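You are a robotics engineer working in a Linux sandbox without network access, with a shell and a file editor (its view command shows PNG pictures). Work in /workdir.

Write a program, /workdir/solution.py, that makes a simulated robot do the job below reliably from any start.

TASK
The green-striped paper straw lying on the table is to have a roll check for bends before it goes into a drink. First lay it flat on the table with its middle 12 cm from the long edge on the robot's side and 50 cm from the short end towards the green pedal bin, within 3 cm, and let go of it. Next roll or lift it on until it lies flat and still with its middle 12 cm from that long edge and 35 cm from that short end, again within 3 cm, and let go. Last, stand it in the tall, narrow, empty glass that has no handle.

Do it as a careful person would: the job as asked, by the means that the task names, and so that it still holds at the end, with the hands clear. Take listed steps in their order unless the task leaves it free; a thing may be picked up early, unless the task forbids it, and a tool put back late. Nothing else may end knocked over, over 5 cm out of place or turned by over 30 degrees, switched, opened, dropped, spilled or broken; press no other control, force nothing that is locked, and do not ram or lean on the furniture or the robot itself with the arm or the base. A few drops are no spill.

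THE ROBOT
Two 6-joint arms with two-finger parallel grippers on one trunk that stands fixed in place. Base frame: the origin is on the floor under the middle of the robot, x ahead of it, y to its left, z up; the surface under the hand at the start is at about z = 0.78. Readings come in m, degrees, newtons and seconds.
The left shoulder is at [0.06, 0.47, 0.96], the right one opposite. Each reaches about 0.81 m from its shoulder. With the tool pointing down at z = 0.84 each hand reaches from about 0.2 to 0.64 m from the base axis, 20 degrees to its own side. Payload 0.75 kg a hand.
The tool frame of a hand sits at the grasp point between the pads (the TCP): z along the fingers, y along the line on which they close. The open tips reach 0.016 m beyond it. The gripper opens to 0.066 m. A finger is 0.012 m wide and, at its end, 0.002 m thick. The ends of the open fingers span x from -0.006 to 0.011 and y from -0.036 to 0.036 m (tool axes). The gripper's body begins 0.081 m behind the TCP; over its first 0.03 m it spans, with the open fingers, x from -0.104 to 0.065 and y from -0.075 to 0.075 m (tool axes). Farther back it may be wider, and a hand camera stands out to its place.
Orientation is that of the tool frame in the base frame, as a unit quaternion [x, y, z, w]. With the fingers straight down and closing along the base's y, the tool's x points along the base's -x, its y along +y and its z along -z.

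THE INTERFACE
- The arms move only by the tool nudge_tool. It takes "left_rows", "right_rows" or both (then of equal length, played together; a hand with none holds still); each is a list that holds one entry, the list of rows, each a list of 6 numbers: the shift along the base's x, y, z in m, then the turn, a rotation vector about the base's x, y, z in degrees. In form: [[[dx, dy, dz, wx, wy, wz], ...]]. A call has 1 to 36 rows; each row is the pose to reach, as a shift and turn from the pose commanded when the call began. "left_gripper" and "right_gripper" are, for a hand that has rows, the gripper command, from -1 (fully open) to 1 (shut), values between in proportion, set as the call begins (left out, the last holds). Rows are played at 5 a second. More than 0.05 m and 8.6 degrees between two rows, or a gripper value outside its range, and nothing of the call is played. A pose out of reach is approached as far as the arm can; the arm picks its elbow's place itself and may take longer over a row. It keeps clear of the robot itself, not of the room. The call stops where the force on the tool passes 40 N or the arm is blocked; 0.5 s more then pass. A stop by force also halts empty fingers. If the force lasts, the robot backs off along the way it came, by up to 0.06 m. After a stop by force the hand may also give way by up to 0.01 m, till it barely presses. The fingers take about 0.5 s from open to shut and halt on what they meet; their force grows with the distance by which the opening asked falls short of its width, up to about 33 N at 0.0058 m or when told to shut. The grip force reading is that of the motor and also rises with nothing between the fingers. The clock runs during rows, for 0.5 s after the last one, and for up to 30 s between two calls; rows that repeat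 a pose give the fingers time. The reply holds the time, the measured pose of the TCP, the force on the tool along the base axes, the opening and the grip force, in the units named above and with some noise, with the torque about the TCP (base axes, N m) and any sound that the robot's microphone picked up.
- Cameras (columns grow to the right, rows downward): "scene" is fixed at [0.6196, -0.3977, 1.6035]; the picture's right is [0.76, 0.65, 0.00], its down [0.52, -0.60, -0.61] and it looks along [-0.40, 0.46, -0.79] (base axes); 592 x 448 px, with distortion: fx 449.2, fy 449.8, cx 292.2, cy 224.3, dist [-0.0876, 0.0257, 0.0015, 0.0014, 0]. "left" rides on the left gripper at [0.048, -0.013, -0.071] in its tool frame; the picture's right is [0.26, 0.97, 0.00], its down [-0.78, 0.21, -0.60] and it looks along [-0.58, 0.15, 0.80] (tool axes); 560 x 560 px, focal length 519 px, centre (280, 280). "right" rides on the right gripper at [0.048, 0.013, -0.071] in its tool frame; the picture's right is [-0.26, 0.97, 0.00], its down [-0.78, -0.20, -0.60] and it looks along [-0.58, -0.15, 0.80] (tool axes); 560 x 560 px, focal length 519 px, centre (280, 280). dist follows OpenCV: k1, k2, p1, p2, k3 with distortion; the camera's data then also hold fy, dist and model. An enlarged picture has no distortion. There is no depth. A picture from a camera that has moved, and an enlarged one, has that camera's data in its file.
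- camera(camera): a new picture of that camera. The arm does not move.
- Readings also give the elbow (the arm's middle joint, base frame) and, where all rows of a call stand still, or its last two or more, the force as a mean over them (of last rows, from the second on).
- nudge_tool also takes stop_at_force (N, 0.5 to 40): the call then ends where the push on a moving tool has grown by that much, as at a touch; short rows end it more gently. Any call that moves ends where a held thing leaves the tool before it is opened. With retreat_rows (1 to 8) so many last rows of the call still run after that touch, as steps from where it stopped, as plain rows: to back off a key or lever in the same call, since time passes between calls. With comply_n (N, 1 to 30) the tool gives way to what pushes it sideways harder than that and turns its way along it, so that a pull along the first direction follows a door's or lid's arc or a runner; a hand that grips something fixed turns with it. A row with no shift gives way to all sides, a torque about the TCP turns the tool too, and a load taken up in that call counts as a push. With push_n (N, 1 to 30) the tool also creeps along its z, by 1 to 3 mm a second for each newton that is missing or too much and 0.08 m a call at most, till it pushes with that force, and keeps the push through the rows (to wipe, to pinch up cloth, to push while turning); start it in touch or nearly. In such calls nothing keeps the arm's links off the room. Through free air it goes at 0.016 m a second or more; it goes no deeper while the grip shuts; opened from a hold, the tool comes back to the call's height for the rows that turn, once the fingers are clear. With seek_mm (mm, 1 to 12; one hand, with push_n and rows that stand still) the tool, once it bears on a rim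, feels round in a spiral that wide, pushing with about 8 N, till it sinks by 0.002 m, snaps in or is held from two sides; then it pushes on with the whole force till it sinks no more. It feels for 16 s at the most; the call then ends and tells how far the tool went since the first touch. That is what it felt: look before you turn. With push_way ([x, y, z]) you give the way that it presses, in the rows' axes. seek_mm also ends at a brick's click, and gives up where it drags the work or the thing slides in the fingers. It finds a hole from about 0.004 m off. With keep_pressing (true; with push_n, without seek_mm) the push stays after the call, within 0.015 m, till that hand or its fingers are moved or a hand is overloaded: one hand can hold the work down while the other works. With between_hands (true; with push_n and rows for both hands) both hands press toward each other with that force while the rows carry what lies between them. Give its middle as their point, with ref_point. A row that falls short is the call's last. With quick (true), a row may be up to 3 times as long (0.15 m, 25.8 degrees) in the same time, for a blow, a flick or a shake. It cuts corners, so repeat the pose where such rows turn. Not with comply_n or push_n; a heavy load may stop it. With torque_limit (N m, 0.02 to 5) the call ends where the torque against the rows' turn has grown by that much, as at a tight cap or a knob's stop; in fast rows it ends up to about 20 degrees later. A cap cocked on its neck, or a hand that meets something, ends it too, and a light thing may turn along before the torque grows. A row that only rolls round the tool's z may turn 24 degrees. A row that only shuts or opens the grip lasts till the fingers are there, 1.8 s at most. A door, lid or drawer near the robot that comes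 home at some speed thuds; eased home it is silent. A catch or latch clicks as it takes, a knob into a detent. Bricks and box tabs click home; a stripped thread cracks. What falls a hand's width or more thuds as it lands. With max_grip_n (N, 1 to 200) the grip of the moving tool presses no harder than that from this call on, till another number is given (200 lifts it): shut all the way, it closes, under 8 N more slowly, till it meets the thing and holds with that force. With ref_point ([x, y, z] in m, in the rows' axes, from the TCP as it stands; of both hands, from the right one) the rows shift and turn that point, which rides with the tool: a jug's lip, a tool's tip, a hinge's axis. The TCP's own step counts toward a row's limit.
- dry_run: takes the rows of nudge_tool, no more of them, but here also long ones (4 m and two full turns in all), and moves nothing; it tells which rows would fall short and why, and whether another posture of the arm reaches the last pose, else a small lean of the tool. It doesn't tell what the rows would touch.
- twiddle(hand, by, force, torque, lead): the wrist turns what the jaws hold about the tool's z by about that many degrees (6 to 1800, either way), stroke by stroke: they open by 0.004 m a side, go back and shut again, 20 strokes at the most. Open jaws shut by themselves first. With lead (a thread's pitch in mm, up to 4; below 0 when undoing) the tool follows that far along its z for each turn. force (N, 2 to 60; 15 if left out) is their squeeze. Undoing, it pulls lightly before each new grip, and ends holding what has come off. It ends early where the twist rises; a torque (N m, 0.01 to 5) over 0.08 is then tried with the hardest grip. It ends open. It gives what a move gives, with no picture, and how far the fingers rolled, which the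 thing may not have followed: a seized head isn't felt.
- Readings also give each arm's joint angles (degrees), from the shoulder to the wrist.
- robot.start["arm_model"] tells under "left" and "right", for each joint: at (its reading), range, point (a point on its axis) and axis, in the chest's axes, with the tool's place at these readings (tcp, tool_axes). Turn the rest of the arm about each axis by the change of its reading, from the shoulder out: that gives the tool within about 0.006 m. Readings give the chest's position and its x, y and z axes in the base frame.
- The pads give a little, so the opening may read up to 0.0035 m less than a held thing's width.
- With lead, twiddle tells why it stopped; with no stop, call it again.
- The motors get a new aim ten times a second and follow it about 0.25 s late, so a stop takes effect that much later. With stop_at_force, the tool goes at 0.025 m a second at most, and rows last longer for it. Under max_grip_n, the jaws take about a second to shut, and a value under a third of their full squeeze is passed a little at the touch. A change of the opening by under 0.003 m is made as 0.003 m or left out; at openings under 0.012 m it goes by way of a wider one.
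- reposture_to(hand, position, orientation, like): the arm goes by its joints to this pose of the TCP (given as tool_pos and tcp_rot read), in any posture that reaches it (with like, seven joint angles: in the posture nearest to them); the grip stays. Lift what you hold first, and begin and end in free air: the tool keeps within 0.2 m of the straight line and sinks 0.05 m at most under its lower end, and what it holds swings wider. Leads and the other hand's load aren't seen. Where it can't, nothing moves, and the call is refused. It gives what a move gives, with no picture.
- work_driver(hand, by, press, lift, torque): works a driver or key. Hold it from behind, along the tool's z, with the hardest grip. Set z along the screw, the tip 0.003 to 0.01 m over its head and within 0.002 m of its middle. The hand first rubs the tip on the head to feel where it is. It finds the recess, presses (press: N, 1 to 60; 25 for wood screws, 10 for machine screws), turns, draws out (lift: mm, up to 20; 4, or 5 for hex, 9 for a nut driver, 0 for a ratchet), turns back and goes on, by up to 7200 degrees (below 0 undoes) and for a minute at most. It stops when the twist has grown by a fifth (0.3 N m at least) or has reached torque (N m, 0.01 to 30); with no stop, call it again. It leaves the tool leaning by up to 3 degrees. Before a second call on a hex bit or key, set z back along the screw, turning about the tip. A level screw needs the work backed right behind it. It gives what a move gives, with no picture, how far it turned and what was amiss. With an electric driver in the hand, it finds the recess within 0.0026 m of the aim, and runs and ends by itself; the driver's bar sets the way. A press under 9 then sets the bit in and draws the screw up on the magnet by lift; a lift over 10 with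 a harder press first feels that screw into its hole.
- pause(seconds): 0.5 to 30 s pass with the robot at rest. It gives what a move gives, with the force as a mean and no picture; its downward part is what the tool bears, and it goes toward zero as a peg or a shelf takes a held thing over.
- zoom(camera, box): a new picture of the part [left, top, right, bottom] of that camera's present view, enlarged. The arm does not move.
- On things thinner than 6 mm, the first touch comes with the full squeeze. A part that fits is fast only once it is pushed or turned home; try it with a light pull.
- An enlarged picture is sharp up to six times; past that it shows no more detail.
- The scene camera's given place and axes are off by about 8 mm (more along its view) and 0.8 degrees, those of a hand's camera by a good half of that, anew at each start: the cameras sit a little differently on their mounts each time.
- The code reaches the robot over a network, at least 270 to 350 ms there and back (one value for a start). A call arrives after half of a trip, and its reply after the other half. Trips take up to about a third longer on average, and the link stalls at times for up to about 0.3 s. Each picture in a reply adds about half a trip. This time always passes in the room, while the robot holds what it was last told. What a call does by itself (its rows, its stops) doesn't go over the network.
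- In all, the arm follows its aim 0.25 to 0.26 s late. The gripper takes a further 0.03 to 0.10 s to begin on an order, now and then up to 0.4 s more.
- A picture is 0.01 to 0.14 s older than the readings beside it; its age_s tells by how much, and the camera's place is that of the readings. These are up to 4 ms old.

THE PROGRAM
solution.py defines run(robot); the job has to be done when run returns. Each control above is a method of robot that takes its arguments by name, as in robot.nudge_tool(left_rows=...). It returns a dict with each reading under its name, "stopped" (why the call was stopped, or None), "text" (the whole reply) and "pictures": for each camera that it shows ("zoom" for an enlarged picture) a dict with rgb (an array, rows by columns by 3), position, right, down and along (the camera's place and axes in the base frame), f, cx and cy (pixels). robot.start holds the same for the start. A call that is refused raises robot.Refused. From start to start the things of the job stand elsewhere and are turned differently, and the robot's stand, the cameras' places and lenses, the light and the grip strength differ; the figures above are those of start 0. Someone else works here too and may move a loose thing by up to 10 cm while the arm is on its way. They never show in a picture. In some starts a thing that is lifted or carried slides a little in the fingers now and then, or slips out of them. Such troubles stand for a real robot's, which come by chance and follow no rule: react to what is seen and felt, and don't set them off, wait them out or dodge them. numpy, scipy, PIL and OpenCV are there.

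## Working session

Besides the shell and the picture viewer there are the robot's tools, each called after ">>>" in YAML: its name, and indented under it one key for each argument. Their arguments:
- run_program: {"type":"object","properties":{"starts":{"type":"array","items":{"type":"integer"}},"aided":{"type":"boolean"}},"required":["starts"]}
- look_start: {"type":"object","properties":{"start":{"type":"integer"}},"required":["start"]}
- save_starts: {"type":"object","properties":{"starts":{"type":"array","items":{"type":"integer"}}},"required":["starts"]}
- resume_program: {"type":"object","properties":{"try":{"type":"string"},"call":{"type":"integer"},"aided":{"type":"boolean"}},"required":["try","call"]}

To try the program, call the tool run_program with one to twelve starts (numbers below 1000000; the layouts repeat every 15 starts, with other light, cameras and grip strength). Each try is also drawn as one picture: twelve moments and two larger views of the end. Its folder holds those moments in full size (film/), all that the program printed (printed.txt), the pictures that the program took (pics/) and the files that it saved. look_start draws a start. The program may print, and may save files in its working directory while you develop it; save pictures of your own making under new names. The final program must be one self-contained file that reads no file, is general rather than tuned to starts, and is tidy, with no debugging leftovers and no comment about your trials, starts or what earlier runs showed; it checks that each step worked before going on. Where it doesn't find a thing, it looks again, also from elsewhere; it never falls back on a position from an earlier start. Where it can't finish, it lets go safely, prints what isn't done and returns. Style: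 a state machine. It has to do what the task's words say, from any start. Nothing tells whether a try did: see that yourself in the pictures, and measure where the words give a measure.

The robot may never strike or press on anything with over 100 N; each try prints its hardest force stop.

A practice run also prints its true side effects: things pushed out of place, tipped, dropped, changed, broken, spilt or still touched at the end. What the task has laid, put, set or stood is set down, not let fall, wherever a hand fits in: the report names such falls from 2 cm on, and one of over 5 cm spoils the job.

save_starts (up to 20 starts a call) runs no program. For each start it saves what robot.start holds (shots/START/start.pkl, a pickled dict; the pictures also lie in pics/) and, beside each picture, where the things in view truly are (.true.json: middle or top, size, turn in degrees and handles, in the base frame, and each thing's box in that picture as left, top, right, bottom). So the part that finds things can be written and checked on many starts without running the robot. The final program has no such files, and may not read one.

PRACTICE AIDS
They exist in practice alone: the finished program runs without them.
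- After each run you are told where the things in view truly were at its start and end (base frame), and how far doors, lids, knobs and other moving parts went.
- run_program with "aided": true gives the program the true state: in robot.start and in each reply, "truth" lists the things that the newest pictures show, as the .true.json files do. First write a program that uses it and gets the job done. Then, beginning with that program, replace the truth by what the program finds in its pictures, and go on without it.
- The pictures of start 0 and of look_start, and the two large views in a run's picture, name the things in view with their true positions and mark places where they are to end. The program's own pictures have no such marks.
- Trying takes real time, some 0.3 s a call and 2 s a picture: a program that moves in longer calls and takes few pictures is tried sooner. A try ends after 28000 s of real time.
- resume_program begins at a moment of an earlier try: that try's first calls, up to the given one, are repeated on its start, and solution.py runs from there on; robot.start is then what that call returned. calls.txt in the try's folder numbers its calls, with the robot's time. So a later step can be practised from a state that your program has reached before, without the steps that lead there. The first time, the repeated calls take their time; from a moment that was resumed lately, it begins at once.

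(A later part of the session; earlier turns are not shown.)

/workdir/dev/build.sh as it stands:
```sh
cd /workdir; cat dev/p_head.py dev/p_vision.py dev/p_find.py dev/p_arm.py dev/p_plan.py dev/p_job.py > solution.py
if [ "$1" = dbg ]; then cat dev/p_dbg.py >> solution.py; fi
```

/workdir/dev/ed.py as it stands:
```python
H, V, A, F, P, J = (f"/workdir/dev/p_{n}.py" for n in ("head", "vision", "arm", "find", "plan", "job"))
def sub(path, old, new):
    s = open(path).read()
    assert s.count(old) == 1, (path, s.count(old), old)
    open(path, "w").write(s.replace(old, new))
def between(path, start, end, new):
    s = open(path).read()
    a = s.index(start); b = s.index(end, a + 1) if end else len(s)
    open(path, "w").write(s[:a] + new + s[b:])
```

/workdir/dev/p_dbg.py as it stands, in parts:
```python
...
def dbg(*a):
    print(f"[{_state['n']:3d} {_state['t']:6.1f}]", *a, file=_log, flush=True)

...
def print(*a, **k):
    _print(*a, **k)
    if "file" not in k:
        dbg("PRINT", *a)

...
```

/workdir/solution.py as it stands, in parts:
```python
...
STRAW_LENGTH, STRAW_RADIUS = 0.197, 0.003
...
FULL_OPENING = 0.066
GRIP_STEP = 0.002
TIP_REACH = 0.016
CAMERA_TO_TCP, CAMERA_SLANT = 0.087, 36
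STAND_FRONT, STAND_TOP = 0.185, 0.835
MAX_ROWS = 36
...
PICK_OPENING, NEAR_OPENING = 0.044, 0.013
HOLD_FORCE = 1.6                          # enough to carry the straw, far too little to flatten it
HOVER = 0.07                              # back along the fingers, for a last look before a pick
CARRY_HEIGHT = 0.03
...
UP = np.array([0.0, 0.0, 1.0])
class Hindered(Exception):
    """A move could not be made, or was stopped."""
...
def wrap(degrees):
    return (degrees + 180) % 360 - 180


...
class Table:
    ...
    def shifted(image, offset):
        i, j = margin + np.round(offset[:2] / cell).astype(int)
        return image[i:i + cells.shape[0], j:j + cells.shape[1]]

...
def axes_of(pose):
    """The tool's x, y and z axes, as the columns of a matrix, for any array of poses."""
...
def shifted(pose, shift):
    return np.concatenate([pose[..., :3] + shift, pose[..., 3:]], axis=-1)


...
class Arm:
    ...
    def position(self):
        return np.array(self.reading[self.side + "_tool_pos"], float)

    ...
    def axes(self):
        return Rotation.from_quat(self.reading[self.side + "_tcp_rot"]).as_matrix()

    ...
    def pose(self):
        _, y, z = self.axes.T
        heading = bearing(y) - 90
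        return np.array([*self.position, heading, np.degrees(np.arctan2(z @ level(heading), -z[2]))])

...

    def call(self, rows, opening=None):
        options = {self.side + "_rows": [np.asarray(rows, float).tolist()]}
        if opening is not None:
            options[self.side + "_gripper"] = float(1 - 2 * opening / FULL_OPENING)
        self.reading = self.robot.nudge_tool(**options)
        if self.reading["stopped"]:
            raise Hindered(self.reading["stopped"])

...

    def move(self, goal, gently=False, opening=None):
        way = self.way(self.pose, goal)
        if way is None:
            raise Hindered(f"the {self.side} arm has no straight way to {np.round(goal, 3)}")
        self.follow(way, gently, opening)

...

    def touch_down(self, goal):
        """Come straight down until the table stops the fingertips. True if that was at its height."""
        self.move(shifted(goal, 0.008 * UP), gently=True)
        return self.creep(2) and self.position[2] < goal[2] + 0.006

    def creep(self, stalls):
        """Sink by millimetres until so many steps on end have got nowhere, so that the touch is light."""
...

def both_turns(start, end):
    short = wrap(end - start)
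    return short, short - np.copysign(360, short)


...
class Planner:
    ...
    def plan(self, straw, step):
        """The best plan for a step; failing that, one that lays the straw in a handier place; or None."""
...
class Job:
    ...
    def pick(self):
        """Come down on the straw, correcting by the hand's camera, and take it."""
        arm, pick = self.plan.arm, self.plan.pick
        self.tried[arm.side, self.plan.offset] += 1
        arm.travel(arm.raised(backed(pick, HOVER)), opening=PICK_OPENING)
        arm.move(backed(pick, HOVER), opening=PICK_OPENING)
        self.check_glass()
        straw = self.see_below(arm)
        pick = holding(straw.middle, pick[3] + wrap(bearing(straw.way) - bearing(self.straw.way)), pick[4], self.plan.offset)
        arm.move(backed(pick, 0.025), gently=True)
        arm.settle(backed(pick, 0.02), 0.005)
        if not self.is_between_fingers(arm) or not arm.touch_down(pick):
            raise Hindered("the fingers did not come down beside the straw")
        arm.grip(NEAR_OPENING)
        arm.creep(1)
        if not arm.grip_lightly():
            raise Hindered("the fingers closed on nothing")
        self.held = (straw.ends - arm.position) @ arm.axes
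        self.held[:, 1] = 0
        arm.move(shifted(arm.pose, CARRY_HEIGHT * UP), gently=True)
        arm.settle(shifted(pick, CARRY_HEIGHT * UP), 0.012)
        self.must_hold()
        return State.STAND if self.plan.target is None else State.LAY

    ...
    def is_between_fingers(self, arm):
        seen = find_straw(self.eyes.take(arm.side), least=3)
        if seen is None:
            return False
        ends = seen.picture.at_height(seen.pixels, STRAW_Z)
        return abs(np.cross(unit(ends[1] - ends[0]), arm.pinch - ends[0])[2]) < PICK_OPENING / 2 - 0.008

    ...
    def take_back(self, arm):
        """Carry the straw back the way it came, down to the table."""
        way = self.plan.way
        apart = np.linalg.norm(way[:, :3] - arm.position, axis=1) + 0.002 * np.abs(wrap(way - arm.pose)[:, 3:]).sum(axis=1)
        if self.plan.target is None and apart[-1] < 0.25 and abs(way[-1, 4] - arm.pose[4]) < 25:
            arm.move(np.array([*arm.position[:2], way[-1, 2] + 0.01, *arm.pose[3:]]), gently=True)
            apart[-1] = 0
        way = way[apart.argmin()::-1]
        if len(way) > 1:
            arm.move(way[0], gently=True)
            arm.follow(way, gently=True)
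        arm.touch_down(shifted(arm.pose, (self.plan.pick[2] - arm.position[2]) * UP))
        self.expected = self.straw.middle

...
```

```bash
cd /workdir && cat > dev/creeps.py <<'EOF'
import sys,glob,re
import numpy as np
for run in sys.argv[1].split(','):
  for d in sorted(glob.glob(f'/workdir/runs/{int(run):03d}_*'),key=lambda d:int(d.split('start')[1])):
    if sys.argv[2:] and d.split('start')[1] not in sys.argv[2:]: continue
    seq=[];state='';pz=0;line=''
    for l in open(d+'/dbg.txt'):
        if '== ' in l: state=l.split('== ')[1].split()[0]
        m=re.search(r'\[ *(\d+) +([\d.]+)\] +([lr]) n=(\d+) d=\[(.*?)\] g=(\S+) -> \[(.*?)\] h=(\S+) t=(\S+) roll=(\S+) w=(\S+) gf=(\S+) F=\[(.*?)\](.*)',l)
        if not m: continue
        n,tt,side,rows,dd,g,pos,h,t,roll,w,gf,F,rest=m.groups()
        dd=[float(v) for v in dd.split()]; z=float(pos.split()[2])*1000; fz=float(F.split(',')[2])
        if rows=='1' and dd[2]==-0.001 and not any(dd[:2]):
            if not line: line=f'{d.split("_")[-1]} #{n} {state} {side} t{float(t):.0f} z{pz:.1f}(F{pf:.0f}):'
            line+=f' {pz-z:.1f}'
        elif line:
            if line.count(' ')>5 and (g!='None' and float(g)>0.5 or state=='lay'): print(line,f'z{pz:.1f}(F{pf:.0f})', f'drag {gf}' if state!='lay' else '')
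            line=''
        pz=z;pf=fz
EOF
python3 dev/creeps.py 21 1 3 5 8 | cut -c1-170
```

```text
start1 #6 pick l t-20 z802.0(F5): 2.1 0.4 0.4 0.3 0.0 0.0 z798.8(F13) drag 4.7
start1 #13 pick l t-20 z798.5(F14): 0.0 z798.5(F15) drag 4.3
start1 #50 lay l t-18 z821.1(F5): 1.2 1.0 1.2 0.7 1.0 0.7 1.3 1.0 0.9 1.1 1.0 0.8 0.4 1.6 0.5 1.4 1.3 0.7 1.3 1.1 1.0 1.0 0.2 0.0 z798.7(F10) 
start1 #81 pick l t20 z802.3(F4): -0.2 0.0 z802.5(F5) drag 0.0
start1 #84 pick l t20 z801.4(F4): 0.0 z801.4(F4) drag 0.1
start1 #120 lay l t21 z821.8(F6): 1.9 0.6 1.2 1.0 0.8 2.0 0.5 1.9 0.2 1.2 0.8 0.9 0.3 1.0 1.1 1.1 0.7 0.9 1.3 1.8 0.8 1.2 1.0 0.9 1.1 z795.6(F6) 
start1 #152 pick l t-0 z803.7(F6): 1.7 0.5 1.4 0.5 2.1 0.7 0.8 0.1 0.1 z795.8(F12) drag 1.1
start1 #162 pick l t0 z795.6(F10): 0.0 z795.6(F13) drag 0.6
start1 #182 lay l t2 z820.1(F5): 1.6 1.1 0.1 0.9 1.0 0.9 1.2 1.6 0.5 0.4 1.8 0.5 0.6 1.0 1.4 1.0 1.4 0.2 1.2 0.7 1.0 1.0 0.7 1.1 1.3 z795.9(F5) 
start1 #214 pick l t-1 z803.3(F5): 1.6 0.7 0.4 1.5 0.6 1.8 0.5 0.0 0.1 z796.1(F12) drag 0.8
start1 #224 pick l t-0 z795.7(F12): 0.1 z795.6(F14) drag 1.3
start1 #246 lay l t2 z818.8(F5): 1.5 1.0 1.1 0.8 1.0 1.2 0.9 1.1 0.9 1.0 1.1 1.3 0.4 1.3 1.0 1.0 0.3 1.6 1.5 0.5 1.2 1.4 0.0 0.0 z795.7(F12) 
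start1 #277 pick l t10 z803.3(F6): 0.7 1.0 0.9 1.3 0.8 1.3 1.4 0.1 0.0 z795.8(F14) drag 1.8
start1 #287 pick l t10 z795.5(F10): 0.0 z795.5(F13) drag 1.3
start1 #311 lay l t12 z821.3(F6): 0.5 1.4 1.2 1.2 1.3 0.4 2.1 0.8 0.8 1.0 0.9 0.7 1.2 0.7 1.2 0.9 1.2 0.9 1.1 1.2 0.8 1.1 1.3 1.2 0.8 z795.4(F7) 
start1 #344 pick l t20 z805.3(F5): 1.2 -0.1 1.2 0.6 0.8 1.1 1.0 0.6 0.7 0.7 0.5 0.8 0.0 0.0 z796.2(F12) drag 1.0
start1 #359 pick l t20 z795.2(F8): 0.0 z795.2(F13) drag 0.8
start1 #386 lay l t22 z822.8(F8): 1.3 1.1 0.4 1.3 1.2 1.3 1.6 0.9 1.2 0.8 1.0 0.8 1.0 0.9 0.8 1.3 1.0 0.3 1.1 1.7 1.6 1.6 0.3 1.1 1.3 z795.9(F6) 
start1 #418 pick l t-0 z803.9(F6): 1.4 1.2 0.8 0.9 0.5 1.7 0.7 0.5 0.1 0.0 z796.1(F14) drag 2.8
start1 #429 pick l t-0 z795.5(F11): 0.0 z795.5(F14) drag 3.1
start1 #449 lay l t3 z823.0(F6): 2.1 1.0 0.4 1.2 1.0 1.0 1.2 1.2 1.1 1.1 1.0 0.2 0.9 1.0 0.9 1.1 1.1 1.2 1.1 0.3 1.1 1.1 1.3 1.0 1.1 z797.3(F6) 
start1 #481 pick l t10 z803.5(F4): 0.8 0.7 0.5 1.3 -0.1 0.4 0.6 1.4 1.0 0.7 0.0 0.1 z796.1(F9) drag 0.0
start1 #494 pick l t11 z795.7(F5): 0.2 z795.5(F8) drag 0.1
start1 #508 lay l t12 z820.8(F1): 0.3 0.1 z820.4(F2) 
start3 #5 pick l t-20 z796.3(F-0): 0.0 0.0 z796.3(F0) drag 0.0
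start3 #8 pick l t-20 z795.4(F-1): 0.0 z795.4(F1) drag 0.1
start3 #32 lay l t-19 z817.0(F-0): 0.2 0.1 z816.7(F0) 
start3 #42 pick l t10 z805.9(F5): 0.1 0.3 z805.5(F4) drag 0.0
start3 #45 pick l t10 z805.1(F5): 0.0 z805.1(F5) drag 0.0
start3 #79 lay l t11 z826.4(F7): 1.2 1.0 1.0 1.0 1.5 1.1 1.2 0.4 1.8 0.5 2.3 0.2 0.9 1.0 0.9 0.8 1.4 0.8 0.8 0.9 0.2 1.4 1.7 1.1 1.2 z800.1(F6) 
start5 #6 pick l t20 z804.4(F5): 0.9 1.2 0.5 1.9 0.3 0.9 1.6 0.1 0.1 z796.9(F9) drag 0.8
start5 #16 pick l t20 z797.0(F5): 0.0 z797.0(F7) drag 0.0
start5 #47 lay l t20 z819.3(F4): 1.6 1.1 1.2 0.1 0.3 1.1 1.5 0.3 1.0 1.3 1.6 1.3 0.2 2.2 0.1 1.1 1.0 0.5 2.3 0.7 0.5 1.3 0.0 0.0 z797.0(F9) 
start5 #78 pick l t10 z805.1(F5): 1.9 0.9 0.3 2.7 0.7 0.3 0.8 0.6 0.1 0.0 z796.8(F12) drag 5.8
start5 #89 pick l t10 z796.5(F12): 0.0 z796.5(F14) drag 6.1
start5 #125 lay l t11 z822.4(F6): 0.9 1.4 0.7 1.2 0.7 0.5 1.6 1.1 1.1 0.9 1.2 1.1 1.1 1.1 0.3 1.0 0.9 1.7 1.5 0.4 0.9 0.5 1.9 1.4 0.3 z797.0(F5) 
start5 #157 pick l t10 z803.4(F4): 1.7 0.8 1.6 0.5 1.1 1.2 0.0 0.1 z796.4(F12) drag 0.6
start5 #166 pick l t10 z796.5(F7): 0.1 z796.4(F8) drag 0.3
start5 #193 lay l t12 z826.3(F6): 0.7 0.7 1.3 0.4 1.5 0.4 0.9 1.4 2.3 0.2 0.7 1.4 1.0 0.5 0.9 1.3 2.2 0.5 1.3 1.2 0.9 1.3 0.2 1.2 0.2 z801.7(F5) 
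start5 #226 pick l t30 z803.7(F4): 0.2 0.8 0.0 1.1 1.1 1.0 0.7 1.1 0.8 0.0 0.1 z796.8(F9) drag 0.1
start5 #238 pick l t30 z796.7(F6): 0.0 z796.7(F8) drag 0.1
start5 #253 lay l t31 z825.7(F6): 1.6 1.2 1.3 2.4 0.7 0.8 0.8 0.8 1.3 0.1 0.9 1.2 1.1 1.0 0.5 2.0 0.3 1.8 1.0 0.4 1.4 1.1 0.9 0.6 1.8 z798.7(F6) 
start5 #285 pick l t-20 z800.1(F3): 1.2 0.4 0.7 0.6 0.1 0.0 z797.1(F7) drag 2.4
start5 #292 pick l t-20 z796.7(F7): 0.0 z796.7(F8) drag 2.5
start5 #330 lay l t-18 z823.5(F4): 0.4 0.7 0.4 0.5 0.3 0.5 1.2 1.5 0.8 1.0 1.3 0.5 1.7 0.5 1.7 0.5 1.6 0.3 2.4 1.4 0.2 0.4 1.1 0.2 1.0 z801.4(F3) 
start5 #363 pick l t30 z804.2(F3): -0.5 0.0 z804.7(F5) drag 0.0
start5 #366 pick l t30 z804.3(F4): 0.1 z804.2(F5) drag 0.1
start5 #402 lay l t32 z827.2(F5): 1.6 0.8 0.8 1.5 1.1 0.3 0.6 1.7 0.1 2.7 1.2 -0.1 0.1 z814.8(F5) 
start5 #422 pick l t10 z803.0(F5): 0.8 1.2 0.9 1.2 0.4 1.1 0.6 0.2 0.0 z796.6(F8) drag 0.0
start5 #432 pick l t10 z796.6(F7): 0.0 z796.6(F8) drag 0.0
start5 #468 lay l t11 z823.2(F5): 1.9 0.6 1.1 0.9 1.0 0.2 1.0 1.5 1.1 0.7 0.6 1.5 0.8 1.3 0.9 1.2 1.3 1.3 1.2 0.1 1.9 0.4 0.3 1.7 0.7 z798.0(F6) 
start5 #500 pick l t-0 z804.0(F4): 1.1 1.1 0.3 1.3 0.8 0.7 2.1 0.4 0.5 0.0 0.0 z795.7(F9) drag 1.2
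start5 #512 pick l t0 z795.6(F8): 0.1 z795.5(F9) drag 0.3
start5 #552 lay l t2 z824.2(F4): 0.4 1.0 0.2 0.9 1.0 1.0 0.8 1.2 1.0 0.5 1.3 1.2 1.8 0.2 1.0 2.4 0.2 0.8 0.7 0.6 2.0 0.9 0.2 1.1 1.1 z800.7(F5) 
start8 #6 pick l t-0 z802.9(F5): 1.4 0.2 2.1 0.2 0.3 1.5 0.6 0.1 0.0 z796.5(F12) drag 6.7
start8 #16 pick l t-0 z795.9(F22): 0.0 z795.9(F20) drag 6.5
start8 #53 lay l t1 z819.6(F6): 1.6 0.8 1.8 0.6 1.4 1.2 0.6 1.1 0.9 0.8 0.7 1.3 0.3 1.7 0.6 0.8 1.6 0.2 -0.1 z801.7(F10) 
start8 #79 pick l t-20 z799.2(F3): 0.9 0.2 0.3 0.3 0.0 z797.5(F8) drag 2.1
start8 #85 pick l t-20 z797.2(F9): 0.0 z797.2(F9) drag 2.1
start8 #113 lay l t-18 z824.3(F5): 1.8 1.5 0.8 0.8 0.6 2.0 1.6 0.3 1.3 1.3 1.2 1.4 0.5 1.4 0.7 1.8 0.6 0.3 0.6 0.9 1.3 1.2 1.2 1.4 0.4 z797.4(F4) 
start8 #146 pick l t20 z803.8(F5): 0.1 0.6 0.5 1.3 1.0 0.0 0.3 z800.0(F6) drag 0.0
start8 #154 pick l t20 z799.7(F5): 0.2 z799.5(F6) drag 0.1
start8 #170 lay l t21 z824.7(F7): 2.0 1.9 1.6 0.2 0.9 1.3 0.7 1.7 0.6 0.5 1.5 2.4 0.2 0.4 1.5 0.7 0.8 1.2 1.5 0.5 0.7 0.4 2.1 0.8 0.2 z798.4(F8) 
start8 #202 pick l t30 z803.8(F5): 1.6 0.9 1.3 1.5 0.4 0.0 0.0 z798.1(F9) drag 2.6
start8 #210 pick l t30 z797.7(F10): 0.0 z797.7(F10) drag 2.6
start8 #234 lay l t32 z825.2(F7): 1.4 0.4 1.7 1.3 0.9 0.3 2.2 0.6 0.9 1.3 1.4 1.1 1.6 1.3 0.5 0.8 0.7 0.6 0.3 1.7 0.2 2.0 0.6 1.1 0.7 z799.6(F7) 
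start8 #266 pick l t30 z800.5(F6): 1.5 0.8 0.0 -0.1 z798.3(F8) drag 0.1
start8 #271 pick l t30 z798.3(F5): 0.1 z798.2(F8) drag 0.5
start8 #298 lay l t31 z822.6(F7): 1.2 0.3 0.4 1.4 0.6 1.3 1.8 0.3 0.2 z815.1(F5) 
start8 #314 pick l t0 z803.0(F7): 1.2 1.0 1.4 1.2 1.7 0.2 0.3 z796.0(F9) drag 2.7
start8 #322 pick l t-0 z796.0(F10): 0.0 z796.0(F11) drag 3.0
start8 #355 lay l t1 z826.1(F6): 2.4 0.5 1.2 0.5 1.3 1.1 0.8 1.1 2.0 0.5 2.2 0.8 1.2 1.0 0.5 0.7 1.4 0.8 0.3 1.2 0.3 0.6 0.8 2.0 0.7 z800.2(F5) 
start8 #388 pick l t10 z807.9(F5): 1.5 1.9 0.5 0.4 0.2 1.5 0.1 2.2 0.7 1.3 0.1 0.2 z797.3(F7) drag 1.2
start8 #401 pick l t10 z796.9(F7): 0.1 z796.8(F9) drag 1.5
start8 #438 lay l t12 z824.1(F6): 0.3 1.7 0.3 0.9 1.0 0.8 1.3 0.3 2.0 1.8 0.3 1.6 1.0 1.1 0.3 1.0 1.4 0.6 1.0 1.8 1.0 0.7 0.1 1.4 1.0 z799.4(F6) 
start8 #470 pick l t10 z803.1(F4): 1.7 0.6 0.7 0.5 1.2 -0.4 2.3 0.2 0.0 z796.3(F8) drag 2.5
start8 #480 pick l t10 z796.4(F11): 0.0 z796.4(F12) drag 2.3
start8 #499 lay l t12 z825.5(F4): 0.1 0.3 0.3 0.3 z824.5(F6) 
```

```bash
cd /workdir && python3 - <<'EOF'
import sys; sys.path.insert(0,'dev')
from ed import *
between(A, "    def call(self, rows", "    def move(self, goal", '''    def nearest(self, way):
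        """Which pose of a way the tool is closest to."""
        turns = np.abs(wrap(way - self.pose)[:, 3:]).sum(axis=1)
        return int(np.argmin(np.linalg.norm(way[:, :3] - self.position, axis=1) + 0.002 * turns))

    def call(self, rows, opening=None):
        """Play rows. False if they were cut short because the straw stirred in the fingers, which still hold it."""
        options = {self.side + "_rows": [np.asarray(rows, float).tolist()]}
        if opening is not None:
            options[self.side + "_gripper"] = float(1 - 2 * opening / FULL_OPENING)
        self.reading = self.robot.nudge_tool(**options)
        stopped = self.reading["stopped"]
        if stopped and not ("left the tool" in stopped and self.holds_straw):
            raise Hindered(stopped)
        return not stopped

    def follow(self, way, gently=False, opening=None):
        """Go along a way that begins about where the tool is."""
        for _ in range(6):
            if self.play(way, gently, opening):
                return
            way = way[min(self.nearest(way), len(way) - 2):]
        raise Hindered("the straw keeps sliding in the fingers")

    def play(self, way, gently, opening):
        step, turn = (0.018, 5) if gently else (0.035, 7)
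        steps = np.diff(way, axis=0)
        progress = np.append(0, np.cumsum(np.maximum(np.linalg.norm(steps[:, :3], axis=1) / step,
                                                     np.linalg.norm(steps[:, 3:], axis=1) / turn) + 1e-6))
        count = int(progress[-1] + np.linalg.norm(way[0, :3] - self.position) / step) + 1
        poses = np.column_stack([np.interp(np.linspace(0, progress[-1], count + 1), progress, c) for c in way.T])
        for first in range(0, count, MAX_ROWS):
            part = poses[first:first + MAX_ROWS + 1]
            fade = np.linspace(1, 0, len(part))[1:, None]
            askew = Rotation.from_matrix(self.axes @ axes_of(part[0]).T).as_rotvec()
            shifts = part[1:, :3] + fade * (self.position - part[0, :3]) - self.position
            turns = Rotation.from_rotvec(fade * askew) * Rotation.from_matrix(axes_of(part[1:]) @ self.axes.T)
            if not self.call(np.hstack([shifts, turns.as_rotvec(degrees=True)]), opening):
                return False
        return True

''')
between(A, "    def touch_down(self, goal):", "def both_turns", '''    def rise(self, distance):
        self.call([[0, 0, distance, 0, 0, 0]])

    def touch_down(self, goal):
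        """Sink by millimetres until several steps get nowhere. True if that is at the table's height."""
        self.move(shifted(goal, HEIGHT_DOUBT * UP), gently=True)
        heights = [self.position[2]]
        for _ in range(45):
            self.rise(-0.001)
            heights.append(self.position[2])
            low = heights[-1] < goal[2] + HEIGHT_DOUBT
            steps = 4 if low else 10
            if len(heights) > steps and heights[-1 - steps] - heights[-1] < 0.00015 * steps:
                return low
        return False

    def grip(self, opening):
        with suppress(Hindered):
            self.call(np.zeros((2, 6)), opening)

    def feel_table(self):
        """Make sure that the fingertips are down: then they drag as they close."""
        for _ in range(6):
            self.grip(NEAR_OPENING)
            if self.squeeze > DRAG_FORCE:
                return True
            self.grip(2 * NEAR_OPENING)
            self.rise(-0.002)
        return False

    def grip_lightly(self):
        """Close in short stages, so that the straw lines up with the pads before it takes any force.

        Fingers that meet something well short of the opening asked follow up with their full squeeze,
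        so each stage asks for little less than the gap that the last one has cleared. Narrow openings
        come in fixed steps, counted from twice the opening that the stroke begins at.
        """
        gap = 3 * STRAW_RADIUS
        self.rise(0.003)
        for wanted in np.linspace(*HOLD_FORCES, 24):
            self.grip(NEAR_OPENING)
            self.grip(gap - (gap - 2 * self.opening) % GRIP_STEP + GRIP_STEP / 3)
            if self.opening > 2 * STRAW_RADIUS and self.squeeze > DRAG_FORCE:
                self.rise(0.003)
            elif self.squeeze > wanted or self.opening < 1.5 * STRAW_RADIUS:
                break
            else:
                gap = np.clip(self.opening, 2 * STRAW_RADIUS, gap)
        return self.holds_straw


''')
sub(H, "HOLD_FORCE = 1.6                          # enough to carry the straw, far too little to flatten it\n", "HOLD_FORCES = (2.6, 1.0)                  # hoped for at first, and enough in the end; the straw bears both\n")
sub(H, "GRIP_STEP = 0.002\n", "GRIP_STEP = 0.002\nDRAG_FORCE = 0.5                          # more than the grip reads in free air\nHEIGHT_DOUBT = 0.009                      # the fingertips may be this much lower than they are read\n")
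sub(J, '''        if not self.is_between_fingers(arm) or not arm.touch_down(pick):
            raise Hindered("the fingers did not come down beside the straw")
        arm.grip(NEAR_OPENING)
        arm.creep(1)
''', '''        if not (self.is_between_fingers(arm) and arm.touch_down(pick) and arm.feel_table()):
            raise Hindered("the fingers did not come down beside the straw")
''')
between(J, "        way = self.plan.way\n        apart", "        if len(way) > 1:", '''        way = self.plan.way
        end = way[-1]
        if self.plan.target is None and np.linalg.norm(end[:3] - arm.position) < 0.25 and abs(end[4] - arm.pose[4]) < 25:
            arm.move(np.array([*arm.position[:2], end[2] + 0.01, *arm.pose[3:]]), gently=True)
            way = way[::-1]
        else:
            way = way[arm.nearest(way)::-1]
''')
EOF
sh dev/build.sh dbg; python3 -c "import ast;ast.parse(open('/workdir/solution.py').read())"
```

```text
(no output)
```

>>> run_program:
  starts: [1,3,4,5,9,10,11,12,13,14]
  aided: true

```text
start 1: the program ran to its end; ended at 348 s after 257 calls; force stops 0; side effects: none; picture: runs/022_start1/film.png
truly, at the start (base frame, m): paper straw middle [0.432, 0.273, 0.783], turned -90.0 degrees; table front strip top [0.375, 0.35, 0.78], turned -90.0 degrees; tall glass middle [0.36, -0.192, 0.855], turned 126.0 degrees; artificial flower bunch middle [0.644, 0.157, 0.877], turned -90.0 degrees
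truly, at the end (base frame, m): paper straw middle [0.363, -0.189, 0.893], turned -151.0 degrees; table front strip top [0.375, 0.35, 0.78], turned -90.0 degrees; tall glass top [0.36, -0.192, 0.794], turned 126.0 degrees; tall glass middle [0.36, -0.192, 0.855], turned 126.0 degrees; dial middle [0.59, -0.366, 0.828], turned to 0.0 degrees (shut 0.0, open 355.0); kitchen timer middle [0.59, -0.366, 0.797], turned -90.0 degrees
truly, parts that move: dial turns from 0 (shut) to 355 (open) degrees: 0 at the start, 0 to 0 on the way, 0 at the end
Done: the straw lies 12.1 cm from the edge, 49.4 cm from the end.
Done: the straw lies 12.1 cm from the edge, 34.6 cm from the end.
Done: the straw stands in the glass.

start 3: the program ran to its end; ended at 292 s after 214 calls; force stops 0; side effects: none; picture: runs/022_start3/film.png
truly, at the start (base frame, m): paper straw middle [0.451, 0.21, 0.783], turned -90.0 degrees; table front strip top [0.375, 0.35, 0.78], turned -90.0 degrees; tall glass middle [0.453, -0.167, 0.855], turned -106.0 degrees; artificial flower bunch middle [0.644, 0.158, 0.877], turned -90.0 degrees; woven flower basket middle [0.657, 0.165, 0.826], turned -90.0 degrees; clear plastic tub middle [0.65, 0.35, 0.812], turned -88.0 degrees; coconut jelly middle [0.649, 0.35, 0.79]; teaspoon middle [0.619, -0.24, 0.787], turned 5.0 degrees; spoon middle [0.649, -0.07, 0.789], turned -4.0 degrees; dial middle [0.619, -0.34, 0.828], turned to 0.0 degrees (shut 0.0, open 355.0); kitchen timer middle [0.619, -0.34, 0.797], turned -90.0 degrees; serving spoon middle [0.679, -0.135, 0.791], turned 3.0 degrees; bar spoon middle [0.689, -0.195, 0.784], turned -2.0 degrees
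truly, at the end (base frame, m): paper straw middle [0.445, -0.181, 0.891], turned 48.0 degrees; table front strip top [0.375, 0.35, 0.78], turned -90.0 degrees; tall glass top [0.453, -0.167, 0.794], turned -106.0 degrees; tall glass middle [0.453, -0.167, 0.855], turned -106.0 degrees; dial middle [0.619, -0.34, 0.828], turned to 0.0 degrees (shut 0.0, open 355.0)
truly, parts that move: dial turns from 0 (shut) to 355 (open) degrees: 0 at the start, 0 to 0 on the way, 0 at the end
Done: the straw lies 12.1 cm from the edge, 49.8 cm from the end.
Done: the straw lies 11.9 cm from the edge, 35.2 cm from the end.
Done: the straw stands in the glass.

start 4: the program ran to its end; ended at 370 s after 260 calls; force stops 0; side effects: none; picture: runs/022_start4/film.png
truly, at the start (base frame, m): paper straw middle [0.298, 0.106, 0.783], turned -90.0 degrees; tall glass middle [0.372, -0.247, 0.855], turned 100.0 degrees; artificial flower bunch middle [0.594, 0.108, 0.877], turned -90.0 degrees; woven flower basket middle [0.607, 0.115, 0.826], turned -90.0 degrees; clear plastic tub middle [0.6, 0.3, 0.812], turned -88.0 degrees; coconut jelly middle [0.599, 0.3, 0.79]; teaspoon middle [0.54, -0.32, 0.787], turned 5.0 degrees; dial middle [0.54, -0.42, 0.828], turned to 0.0 degrees (shut 0.0, open 355.0); spoon middle [0.57, -0.15, 0.789], turned -4.0 degrees
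truly, at the end (base frame, m): paper straw middle [0.354, -0.246, 0.891], turned -2.0 degrees; table front strip top [0.325, 0.3, 0.78], turned -90.0 degrees; tall glass top [0.372, -0.247, 0.794], turned 100.0 degrees; tall glass middle [0.372, -0.247, 0.855], turned 100.0 degrees; dial middle [0.54, -0.42, 0.828], turned to 0.0 degrees (shut 0.0, open 355.0); kitchen timer middle [0.54, -0.42, 0.797], turned -90.0 degrees; teaspoon middle [0.54, -0.32, 0.787], turned 5.0 degrees; clear plastic tub middle [0.6, 0.3, 0.812], turned -88.0 degrees; coconut jelly middle [0.599, 0.3, 0.79]
truly, parts that move: dial turns from 0 (shut) to 355 (open) degrees: 0 at the start, 0 to 0 on the way, 0 at the end
Done: the straw lies 11.9 cm from the edge, 49.8 cm from the end.
Done: the straw lies 12.0 cm from the edge, 34.6 cm from the end.
Done: the straw stands in the glass.

start 5: the program ran to its end; ended at 397 s after 296 calls; force stops 0; side effects: none; picture: runs/022_start5/film.png
truly, at the start (base frame, m): paper straw middle [0.438, 0.217, 0.783], turned -90.0 degrees; table front strip top [0.425, 0.35, 0.78], turned -90.0 degrees; tall glass top [0.496, -0.122, 0.794], turned -129.0 degrees; tall glass middle [0.496, -0.122, 0.855], turned -129.0 degrees; artificial flower bunch middle [0.694, 0.157, 0.877], turned -90.0 degrees; woven flower basket middle [0.707, 0.165, 0.826], turned -90.0 degrees; clear plastic tub middle [0.7, 0.35, 0.812], turned -88.0 degrees; coconut jelly middle [0.699, 0.35, 0.79]
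truly, at the end (base frame, m): paper straw middle [0.491, -0.141, 0.892], turned -104.0 degrees; table front strip top [0.425, 0.35, 0.78], turned -90.0 degrees; tall glass top [0.496, -0.122, 0.794], turned -129.0 degrees; dial middle [0.64, -0.379, 0.828], turned to 0.0 degrees (shut 0.0, open 355.0)
truly, parts that move: dial turns from 0 (shut) to 355 (open) degrees: 0 at the start, 0 to 0 on the way, 0 at the end
Done: the straw lies 11.9 cm from the edge, 49.9 cm from the end.
PICK: the fingers did not come down beside the straw
Done: the straw lies 12.2 cm from the edge, 35.4 cm from the end.
Done: the straw stands in the glass.

start 9: the program ran to its end; ended at 346 s after 232 calls; force stops 0; side effects: none; picture: runs/022_start9/film.png
truly, at the start (base frame, m): paper straw middle [0.42, 0.108, 0.783], turned -90.0 degrees; table front strip top [0.375, 0.3, 0.78], turned -90.0 degrees; tall glass middle [0.456, -0.153, 0.855], turned 111.0 degrees; artificial flower bunch middle [0.644, 0.108, 0.877], turned -90.0 degrees; woven flower basket middle [0.657, 0.115, 0.826], turned -90.0 degrees; dial middle [0.59, -0.344, 0.828], turned to 0.0 degrees (shut 0.0, open 355.0); teaspoon middle [0.59, -0.244, 0.787], turned 5.0 degrees; kitchen timer middle [0.59, -0.344, 0.797], turned -90.0 degrees; spoon middle [0.62, -0.074, 0.789], turned -4.0 degrees; clear plastic tub middle [0.65, 0.3, 0.812], turned -88.0 degrees; coconut jelly middle [0.649, 0.3, 0.79]; bar spoon middle [0.66, -0.199, 0.784], turned -2.0 degrees; serving spoon middle [0.65, -0.139, 0.791], turned 3.0 degrees
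truly, at the end (base frame, m): paper straw middle [0.46, -0.155, 0.893], turned 178.0 degrees; table front strip top [0.375, 0.3, 0.78], turned -90.0 degrees; tall glass top [0.456, -0.153, 0.794], turned 111.0 degrees; dial middle [0.59, -0.344, 0.828], turned to 0.0 degrees (shut 0.0, open 355.0); tall glass middle [0.456, -0.153, 0.855], turned 111.0 degrees; kitchen timer middle [0.59, -0.344, 0.797], turned -90.0 degrees
truly, parts that move: dial turns from 0 (shut) to 355 (open) degrees: 0 at the start, 0 to 0 on the way, 0 at the end
Done: the straw lies 12.0 cm from the edge, 50.1 cm from the end.
Done: the straw lies 11.9 cm from the edge, 34.9 cm from the end.
Done: the straw stands in the glass.

start 10: the program ran to its end; ended at 469 s after 374 calls; force stops 3, the hardest at 56 N; side effects: flower basket tipped; flower basket was pushed out of place; picture: runs/022_start10/film.png
truly, at the start (base frame, m): paper straw middle [0.492, 0.026, 0.783], turned -90.0 degrees; table front strip top [0.375, 0.3, 0.78], turned -90.0 degrees; tall glass middle [0.454, -0.15, 0.855], turned -110.0 degrees; artificial flower bunch middle [0.644, 0.107, 0.877], turned -90.0 degrees; woven flower basket middle [0.657, 0.115, 0.826], turned -90.0 degrees; clear plastic tub middle [0.65, 0.3, 0.812], turned -88.0 degrees; coconut jelly middle [0.649, 0.3, 0.79]
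truly, at the end (base frame, m): paper straw middle [0.448, -0.166, 0.891], turned 69.0 degrees; table front strip top [0.375, 0.3, 0.78], turned -90.0 degrees; tall glass top [0.454, -0.15, 0.794], turned -110.0 degrees; tall glass middle [0.454, -0.15, 0.855], turned -110.0 degrees; dial middle [0.622, -0.39, 0.828], turned to 0.0 degrees (shut 0.0, open 355.0)
truly, parts that move: dial turns from 0 (shut) to 355 (open) degrees: 0 at the start, 0 to 0 on the way, 0 at the end
PICK: the fingers did not come down beside the straw
Done: the straw lies 12.3 cm from the edge, 49.6 cm from the end.
Done: the straw lies 12.1 cm from the edge, 34.4 cm from the end.
PICK: the fingers did not come down beside the straw
Done: the straw stands in the glass.

start 11: the program ran to its end; ended at 325 s after 254 calls; force stops 0; side effects: none; picture: runs/022_start11/film.png
truly, at the start (base frame, m): paper straw middle [0.316, 0.257, 0.783], turned -90.0 degrees; table front strip top [0.375, 0.35, 0.78], turned -90.0 degrees; tall glass middle [0.375, -0.215, 0.855], turned 143.0 degrees; dial middle [0.59, -0.297, 0.828], turned to 0.0 degrees (shut 0.0, open 355.0); teaspoon middle [0.59, -0.197, 0.787], turned 5.0 degrees; kitchen timer middle [0.59, -0.297, 0.797], turned -90.0 degrees; artificial flower bunch middle [0.644, 0.158, 0.877], turned -90.0 degrees; spoon middle [0.62, -0.027, 0.789], turned -4.0 degrees; bar spoon middle [0.66, -0.152, 0.784], turned -2.0 degrees; serving spoon middle [0.65, -0.092, 0.791], turned 3.0 degrees; woven flower basket middle [0.657, 0.165, 0.826], turned -90.0 degrees
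truly, at the end (base frame, m): paper straw middle [0.382, -0.219, 0.893], turned -153.0 degrees; table front strip top [0.375, 0.35, 0.78], turned -90.0 degrees; tall glass top [0.375, -0.215, 0.794], turned 143.0 degrees; tall glass middle [0.375, -0.215, 0.855], turned 143.0 degrees; dial middle [0.59, -0.297, 0.828], turned to 0.0 degrees (shut 0.0, open 355.0); kitchen timer middle [0.59, -0.297, 0.797], turned -90.0 degrees
truly, parts that move: dial turns from 0 (shut) to 355 (open) degrees: 0 at the start, 0 to 0 on the way, 0 at the end
Done: the straw lies 12.0 cm from the edge, 49.8 cm from the end.
Done: the straw lies 12.5 cm from the edge, 34.4 cm from the end.
Done: the straw stands in the glass.

start 12: the program ran to its end; ended at 299 s after 218 calls; force stops 1, the hardest at 44 N; side effects: none; picture: runs/022_start12/film.png
truly, at the start (base frame, m): paper straw middle [0.432, 0.132, 0.783], turned -90.0 degrees; table front strip top [0.375, 0.3, 0.78], turned -90.0 degrees; tall glass middle [0.456, -0.248, 0.855], turned -17.0 degrees; dial middle [0.59, -0.338, 0.828], turned to 0.0 degrees (shut 0.0, open 355.0); kitchen timer middle [0.59, -0.338, 0.797], turned -90.0 degrees; teaspoon middle [0.59, -0.238, 0.787], turned 5.0 degrees; artificial flower bunch middle [0.644, 0.108, 0.877], turned -90.0 degrees; woven flower basket middle [0.657, 0.115, 0.826], turned -90.0 degrees; bar spoon middle [0.66, -0.193, 0.784], turned -2.0 degrees; spoon middle [0.62, -0.068, 0.789], turned -4.0 degrees; serving spoon middle [0.65, -0.133, 0.791], turned 3.0 degrees; clear plastic tub middle [0.65, 0.3, 0.812], turned -88.0 degrees; coconut jelly middle [0.649, 0.3, 0.79]
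truly, at the end (base frame, m): paper straw middle [0.438, -0.25, 0.891], turned 15.0 degrees; table front strip top [0.375, 0.3, 0.78], turned -90.0 degrees; tall glass top [0.456, -0.248, 0.794], turned -17.0 degrees; tall glass middle [0.456, -0.248, 0.855], turned -17.0 degrees; dial middle [0.59, -0.338, 0.828], turned to 0.0 degrees (shut 0.0, open 355.0); kitchen timer middle [0.59, -0.338, 0.797], turned -90.0 degrees
truly, parts that move: dial turns from 0 (shut) to 355 (open) degrees: 0 at the start, 0 to 0 on the way, 0 at the end
Done: the straw lies 12.1 cm from the edge, 49.8 cm from the end.
Done: the straw lies 11.9 cm from the edge, 34.8 cm from the end.
Done: the straw stands in the glass.

start 13: the program ran to its end; ended at 284 s after 211 calls; force stops 0; side effects: none; picture: runs/022_start13/film.png
truly, at the start (base frame, m): paper straw middle [0.498, 0.128, 0.783], turned -90.0 degrees; table front strip top [0.425, 0.3, 0.78], turned -90.0 degrees; tall glass top [0.5, -0.198, 0.794], turned -11.0 degrees; tall glass middle [0.5, -0.198, 0.855], turned -11.0 degrees; artificial flower bunch middle [0.694, 0.108, 0.877], turned -90.0 degrees; woven flower basket middle [0.707, 0.115, 0.826], turned -90.0 degrees; clear plastic tub middle [0.7, 0.3, 0.812], turned -88.0 degrees; coconut jelly middle [0.699, 0.3, 0.79]; dial middle [0.64, -0.36, 0.828], turned to 0.0 degrees (shut 0.0, open 355.0); teaspoon middle [0.64, -0.26, 0.787], turned 5.0 degrees; kitchen timer middle [0.64, -0.36, 0.797], turned -90.0 degrees
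truly, at the end (base frame, m): paper straw middle [0.499, -0.196, 0.893], turned -119.0 degrees; table front strip top [0.425, 0.3, 0.78], turned -90.0 degrees; tall glass top [0.5, -0.198, 0.794], turned -11.0 degrees; tall glass middle [0.5, -0.198, 0.855], turned -11.0 degrees
truly, parts that move: dial turns from 0 (shut) to 355 (open) degrees: 0 at the start, 0 to 0 on the way, 0 at the end
Done: the straw lies 12.2 cm from the edge, 50.0 cm from the end.
Done: the straw lies 12.4 cm from the edge, 35.5 cm from the end.
Done: the straw stands in the glass.

start 14: the program ran to its end; ended at 440 s after 317 calls; force stops 0; side effects: none; picture: runs/022_start14/film.png
truly, at the start (base frame, m): paper straw middle [0.485, 0.132, 0.783], turned -90.0 degrees; table front strip top [0.375, 0.3, 0.78], turned -90.0 degrees; tall glass top [0.364, -0.196, 0.794], turned -120.0 degrees; tall glass middle [0.364, -0.196, 0.855], turned -120.0 degrees; dial middle [0.59, -0.34, 0.828], turned to 0.0 degrees (shut 0.0, open 355.0); kitchen timer middle [0.59, -0.34, 0.797], turned -90.0 degrees; teaspoon middle [0.59, -0.24, 0.787], turned 5.0 degrees; artificial flower bunch middle [0.644, 0.108, 0.877], turned -90.0 degrees; bar spoon middle [0.66, -0.195, 0.784], turned -2.0 degrees; spoon middle [0.62, -0.07, 0.789], turned -4.0 degrees; serving spoon middle [0.65, -0.135, 0.791], turned 3.0 degrees; woven flower basket middle [0.657, 0.115, 0.826], turned -90.0 degrees; clear plastic tub middle [0.65, 0.3, 0.812], turned -88.0 degrees; coconut jelly middle [0.649, 0.3, 0.79]
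truly, at the end (base frame, m): paper straw middle [0.373, -0.182, 0.891], turned 58.0 degrees; table front strip top [0.375, 0.3, 0.78], turned -90.0 degrees; tall glass top [0.364, -0.196, 0.794], turned -120.0 degrees; tall glass middle [0.364, -0.196, 0.855], turned -120.0 degrees; dial middle [0.59, -0.34, 0.828], turned to 0.0 degrees (shut 0.0, open 355.0); kitchen timer middle [0.59, -0.34, 0.797], turned -90.0 degrees
truly, parts that move: dial turns from 0 (shut) to 355 (open) degrees: 0 at the start, 0 to 0 on the way, 0 at the end
LAY: something is in the way under the straw
Done: the straw lies 12.2 cm from the edge, 49.9 cm from the end.
Done: the straw lies 12.0 cm from the edge, 34.9 cm from the end.
Done: the straw stands in the glass.
```

```bash
cd /workdir && cp solution.py dev/solution_022_dbg.py; python3 dev/summ.py 22 | cut -c1-600; for s in 10 12; do echo start $s; grep -B6 -A2 "stopped" runs/022_start$s/dbg.txt | grep -v "TRUTH straw" | sed -E 's/g=(0\.[0-9]{3})[0-9]*/g=\1/' | cut -c1-290; done
```

```text
s1 L1: SUR0 LOO15 l/0.0/0 PIC20 LAY64 (true 11.6,49.7 z0.783 age6) LOO89 "lies 12.1, 49.4" l/0.072/10 PIC97 LAY145 (true 11.7,34.7 z0.783 age1) LOO172 "lies 12.1, 34.6" r/0.072/10 PIC180 STA231 LOO249 "stands in the glass."
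s3 L3: SUR0 LOO15 l/0.03/10 PIC20 LAY56 (true 11.6,50.0 z0.783 age6) LOO76 "lies 12.1, 49.8" l/0.06/20 PIC84 LAY126 (true 11.7,35.3 z0.783 age5) LOO143 "lies 11.9, 35.2" r/-0.072/0 PIC150 STA190 LOO206 "stands in the glass."
s4 L4: SUR0 LOO15 l/0.0/0 PIC23 LAY62 (true 11.4,49.8 z0.783 age6) LOO83 "lies 11.9, 49.8" l/0.072/10 PIC94 LAY147 (true 11.5,34.8 z0.783 age1) LOO171 "lies 12.0, 34.6" r/-0.072/0 PIC179 STA236 LOO252 "stands in the glass."
s5 L5: SUR0 LOO15 l/-0.03/0 PIC20 LAY77 (true 11.5,50.3 z0.783 age6) LOO101 "lies 11.9, 49.9" r/0.072/20 PIC109 "PICK: the fingers did not come down beside the straw" REC148 LOO152 r/0.06/20 PIC160 LAY200 (true 12.0,35.6 z0.783 age1) LOO220 "lies 12.2, 35.4" r/-0.072/0 PIC226 STA272 LOO288 "stands in the glass."
s9 L9: SUR0 LOO15 l/0.03/10 PIC23 LAY67 (true 11.4,50.0 z0.783 age1) LOO88 "lies 12.0, 50.1" l/0.072/20 PIC98 LAY140 (true 11.4,34.8 z0.783 age1) LOO159 "lies 11.9, 34.9" r/-0.072/0 PIC167 STA209 LOO225 "stands in the glass."
s10 L10: SUR0 LOO15 l/0.072/30 PIC23 #29 woven flower basket [0.657, 0.116, 0.826] -90.0 0 [0.78, 0.873] #29 artificial flower bunch [0.644, 0.108, 0.877] -90.0 0 [0.802, 0. "PICK: the fingers did not come down beside the straw" REC64 #67 woven flower basket [0.654, 0.121, 0.826] -97.0 0 [0.78, 0.873] #67 artificial flower bunch [0.64, 0.115, 0.877] -97.0 0 [0.802, 0.9 LOO68 l/-0.072/-20 PIC79 #84 artificial flower bunch [0.64, 0.105, 0.88] -97.0 22 [0.773, 0.9 #84 woven flower basket [0.672, 0.105, 0.837] -97.0 22 [0.769, 0.906 #86 artificial flower bunch [0.639, 0.095, 0.877] -99.0 30 [0.767
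s11 L11: SUR0 LOO15 l/0.0/0 PIC20 LAY60 (true 11.5,49.8 z0.783 age9) LOO84 "lies 12.0, 49.8" l/0.072/10 PIC91 LAY138 (true 12.0,34.5 z0.783 age3) LOO161 "lies 12.5, 34.4" r/0.072/10 PIC168 STA230 LOO246 "stands in the glass."
s12 L12: SUR0 LOO15 l/0.03/10 PIC20 LAY54 (true 11.7,50.0 z0.783 age2) LOO73 "lies 12.1, 49.8" l/0.06/20 PIC81 LAY125 (true 11.6,35.0 z0.783 age5) LOO142 "lies 11.9, 34.8" r/-0.072/-10 PIC150 STA194 LOO210 "stands in the glass."
s13 L13: SUR0 LOO16 l/-0.03/-10 PIC21 LAY46 (true 11.7,50.1 z0.783 age1) LOO70 "lies 12.2, 50.0" r/0.06/20 PIC78 LAY116 (true 11.9,35.5 z0.783 age1) LOO140 "lies 12.4, 35.5" r/-0.072/-10 PIC147 STA186 LOO204 "stands in the glass."
s14 L14: SUR0 LOO15 l/0.03/0 PIC20 #26 woven flower basket [0.66, 0.113, 0.829] -92.0 4 [0.778, 0.88] #26 artificial flower bunch [0.643, 0.105, 0.878] -92.0 4 [0.797, 0. #28 artificial flower bunch [0.643, 0.105, 0.879] -92.0 4 [0.797, 0. #33 woven flower basket [0.661, 0.113, 0.829] -92.0 5 [0.778, 0.881] #35 woven flower basket [0.661, 0.113, 0.83] -92.0 5 [0.778, 0.881] #36 woven flower basket [0.671, 0.109, 0.835] -97.0 16 [0.774, 0.897 #36 artificial flower bunch [0.643, 0.103, 0.88] -97.0 16 [0.782, 0. #37 woven flower basket [0.672, 0.109, 0.836] -97.0 17 [0.773, 0.898 #42 woven flower
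start 10
[ 63   91.5]   l n=2 d=[0. 0. 0. 0. 0. 0.] g=0.212 -> [0.4923 0.0939 0.7946] h=-91.0 t=30.9 roll=0.4 w=0.0238 gf=0.0 F=[-13.8, 11.9, 18.6]  
[ 64   92.5]   l n=1 d=[ 0.     0.    -0.002  0.     0.     0.   ] g=None -> [0.4923 0.0939 0.7946] h=-91.1 t=30.9 roll=0.4 w=0.0238 gf=0.0 F=[-10.9, 9.7, 20.0]  
[ 64   92.5] PRINT PICK: the fingers did not come down beside the straw
[ 64   92.5] == recover step 0
[ 65   93.8]    pause {'seconds': 0.5}
[ 66   94.8]   l n=2 d=[0. 0. 0. 0. 0. 0.] g=-0.33333333333333326 -> [0.4893 0.0927 0.7959] h=-90.9 t=30.9 roll=-0.5 w=0.0426 gf=0.0 F=[-7.6, 5.3, 3.0] stopped in row 1 (left hand): the force on the tool passed its limit at 48 N (the readings are from after the stop); the commanded pose is
[ 67   96.4]   l n=4 d=[ 0.001  0.036  0.06  -0.009 -0.508  0.   ] g=None -> [0.4912 0.1269 0.8414] h=-91.0 t=30.7 roll=-0.6 w=0.0314 gf=0.1 F=[16.9, -10.7, -7.0]  
[ 67   96.4]    TRUTH woven flower basket [0.654, 0.121, 0.826] -97.0 0 [0.78, 0.873]
--
[169  222.7]   l n=1 d=[ 0.     0.    -0.001  0.     0.     0.   ] g=None -> [0.3836 0.1144 0.7927] h=75.0 t=-19.7 roll=-0.3 w=0.0053 gf=3.6 F=[-4.3, 4.9, 9.0]  
[170  223.7]   l n=1 d=[ 0.     0.    -0.001  0.     0.     0.   ] g=None -> [0.3838 0.1142 0.7926] h=75.0 t=-19.7 roll=-0.4 w=0.005 gf=3.4 F=[-0.8, 2.6, 10.0]  
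[171  224.7]   l n=1 d=[ 0.     0.    -0.001  0.     0.     0.   ] g=None -> [0.3838 0.1142 0.7926] h=75.0 t=-19.8 roll=-0.5 w=0.005 gf=3.4 F=[-2.9, 3.0, 11.3]  
[172  225.7]   l n=1 d=[ 0.     0.    -0.001  0.     0.     0.   ] g=None -> [0.3838 0.1141 0.7926] h=75.0 t=-19.9 roll=-0.4 w=0.005 gf=3.6 F=[-4.1, 4.1, 11.8]  
[173  226.8]   l n=2 d=[0. 0. 0. 0. 0. 0.] g=-0.33333333333333326 -> [0.3769 0.1138 0.794 ] h=74.7 t=-19.9 roll=1.0 w=0.0322 gf=0.2 F=[2.6, -2.1, -0.8] stopped in row 1 (left hand): the force on the tool passed its limit at 53 N (the readings are from after the stop); the commanded pose is
[174  228.4]   l n=4 d=[ 0.006  0.023  0.066 -0.275 -0.996  0.   ] g=None -> [0.3835 0.1351 0.8466] h=74.4 t=-19.6 roll=0.9 w=0.0322 gf=0.0 F=[8.1, -7.6, -6.9]  
--
[292  367.6]   r n=2 d=[0. 0. 0. 0. 0. 0.] g=0.212 -> [ 0.3438 -0.04    0.7959] h=-248.9 t=0.3 roll=-0.1 w=0.0238 gf=0.0 F=[-4.0, -4.4, 24.3]  
[293  368.6]   r n=1 d=[ 0.     0.    -0.002  0.     0.     0.   ] g=None -> [ 0.3437 -0.04    0.7959] h=-248.9 t=0.3 roll=-0.2 w=0.0238 gf=0.0 F=[-1.1, -0.5, 26.2]  
[293  368.6] PRINT PICK: the fingers did not come down beside the straw
[293  368.6] == recover step 2
[294  369.9]    pause {'seconds': 0.5}
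[295  371.1]    pause {'seconds': 0.5}
[296  372.2]   r n=2 d=[0. 0. 0. 0. 0. 0.] g=-0.33333333333333326 -> [ 0.3399 -0.041   0.7968] h=-249.0 t=0.2 roll=0.4 w=0.0417 gf=0.1 F=[5.5, 7.4, -0.6] stopped in row 1 (right hand): the force on the tool passed its limit at 56 N (the readings are from after the stop); the commanded pose
[297  373.8]   r n=4 d=[ 0.    -0.     0.07   0.138 -0.358 -0.   ] g=None -> [ 0.3408 -0.0419  0.8489] h=-248.8 t=-0.8 roll=1.4 w=0.0347 gf=0.1 F=[-1.2, -2.6, -9.2]  
[297  373.8] == look step 2
start 12
[ 69   99.6]   l n=1 d=[ 0.     0.    -0.001  0.     0.     0.   ] g=None -> [0.3681 0.0614 0.7993] h=-89.9 t=10.3 roll=0.2 w=0.0052 gf=3.1 F=[-6.7, 9.7, 7.8]  
[ 70  100.6]   l n=1 d=[ 0.     0.    -0.001  0.     0.     0.   ] g=None -> [0.3683 0.0612 0.7993] h=-89.8 t=10.2 roll=0.3 w=0.0052 gf=3.3 F=[-3.8, 5.9, 10.2]  
[ 71  101.6]   l n=1 d=[ 0.     0.    -0.001  0.     0.     0.   ] g=None -> [0.3684 0.061  0.7993] h=-89.8 t=10.4 roll=0.3 w=0.0052 gf=3.2 F=[-5.2, 7.0, 11.5]  
[ 72  102.8]   l n=2 d=[0. 0. 0. 0. 0. 0.] g=-0.33333333333333326 -> [0.362  0.0582 0.8   ] h=-89.6 t=10.3 roll=-0.4 w=0.0299 gf=0.0 F=[3.7, -4.3, 1.4] stopped in row 1 (left hand): the force on the tool passed its limit at 44 N (the readings are from after the stop); the commanded pose is
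[ 73  104.4]   l n=4 d=[-0.     0.013  0.069  0.003 -0.44   0.   ] g=None -> [0.3615 0.0725 0.8537] h=-89.8 t=9.3 roll=-1.1 w=0.0239 gf=0.0 F=[1.0, -2.4, -7.4]  
[ 73  104.4] == look step 0
```

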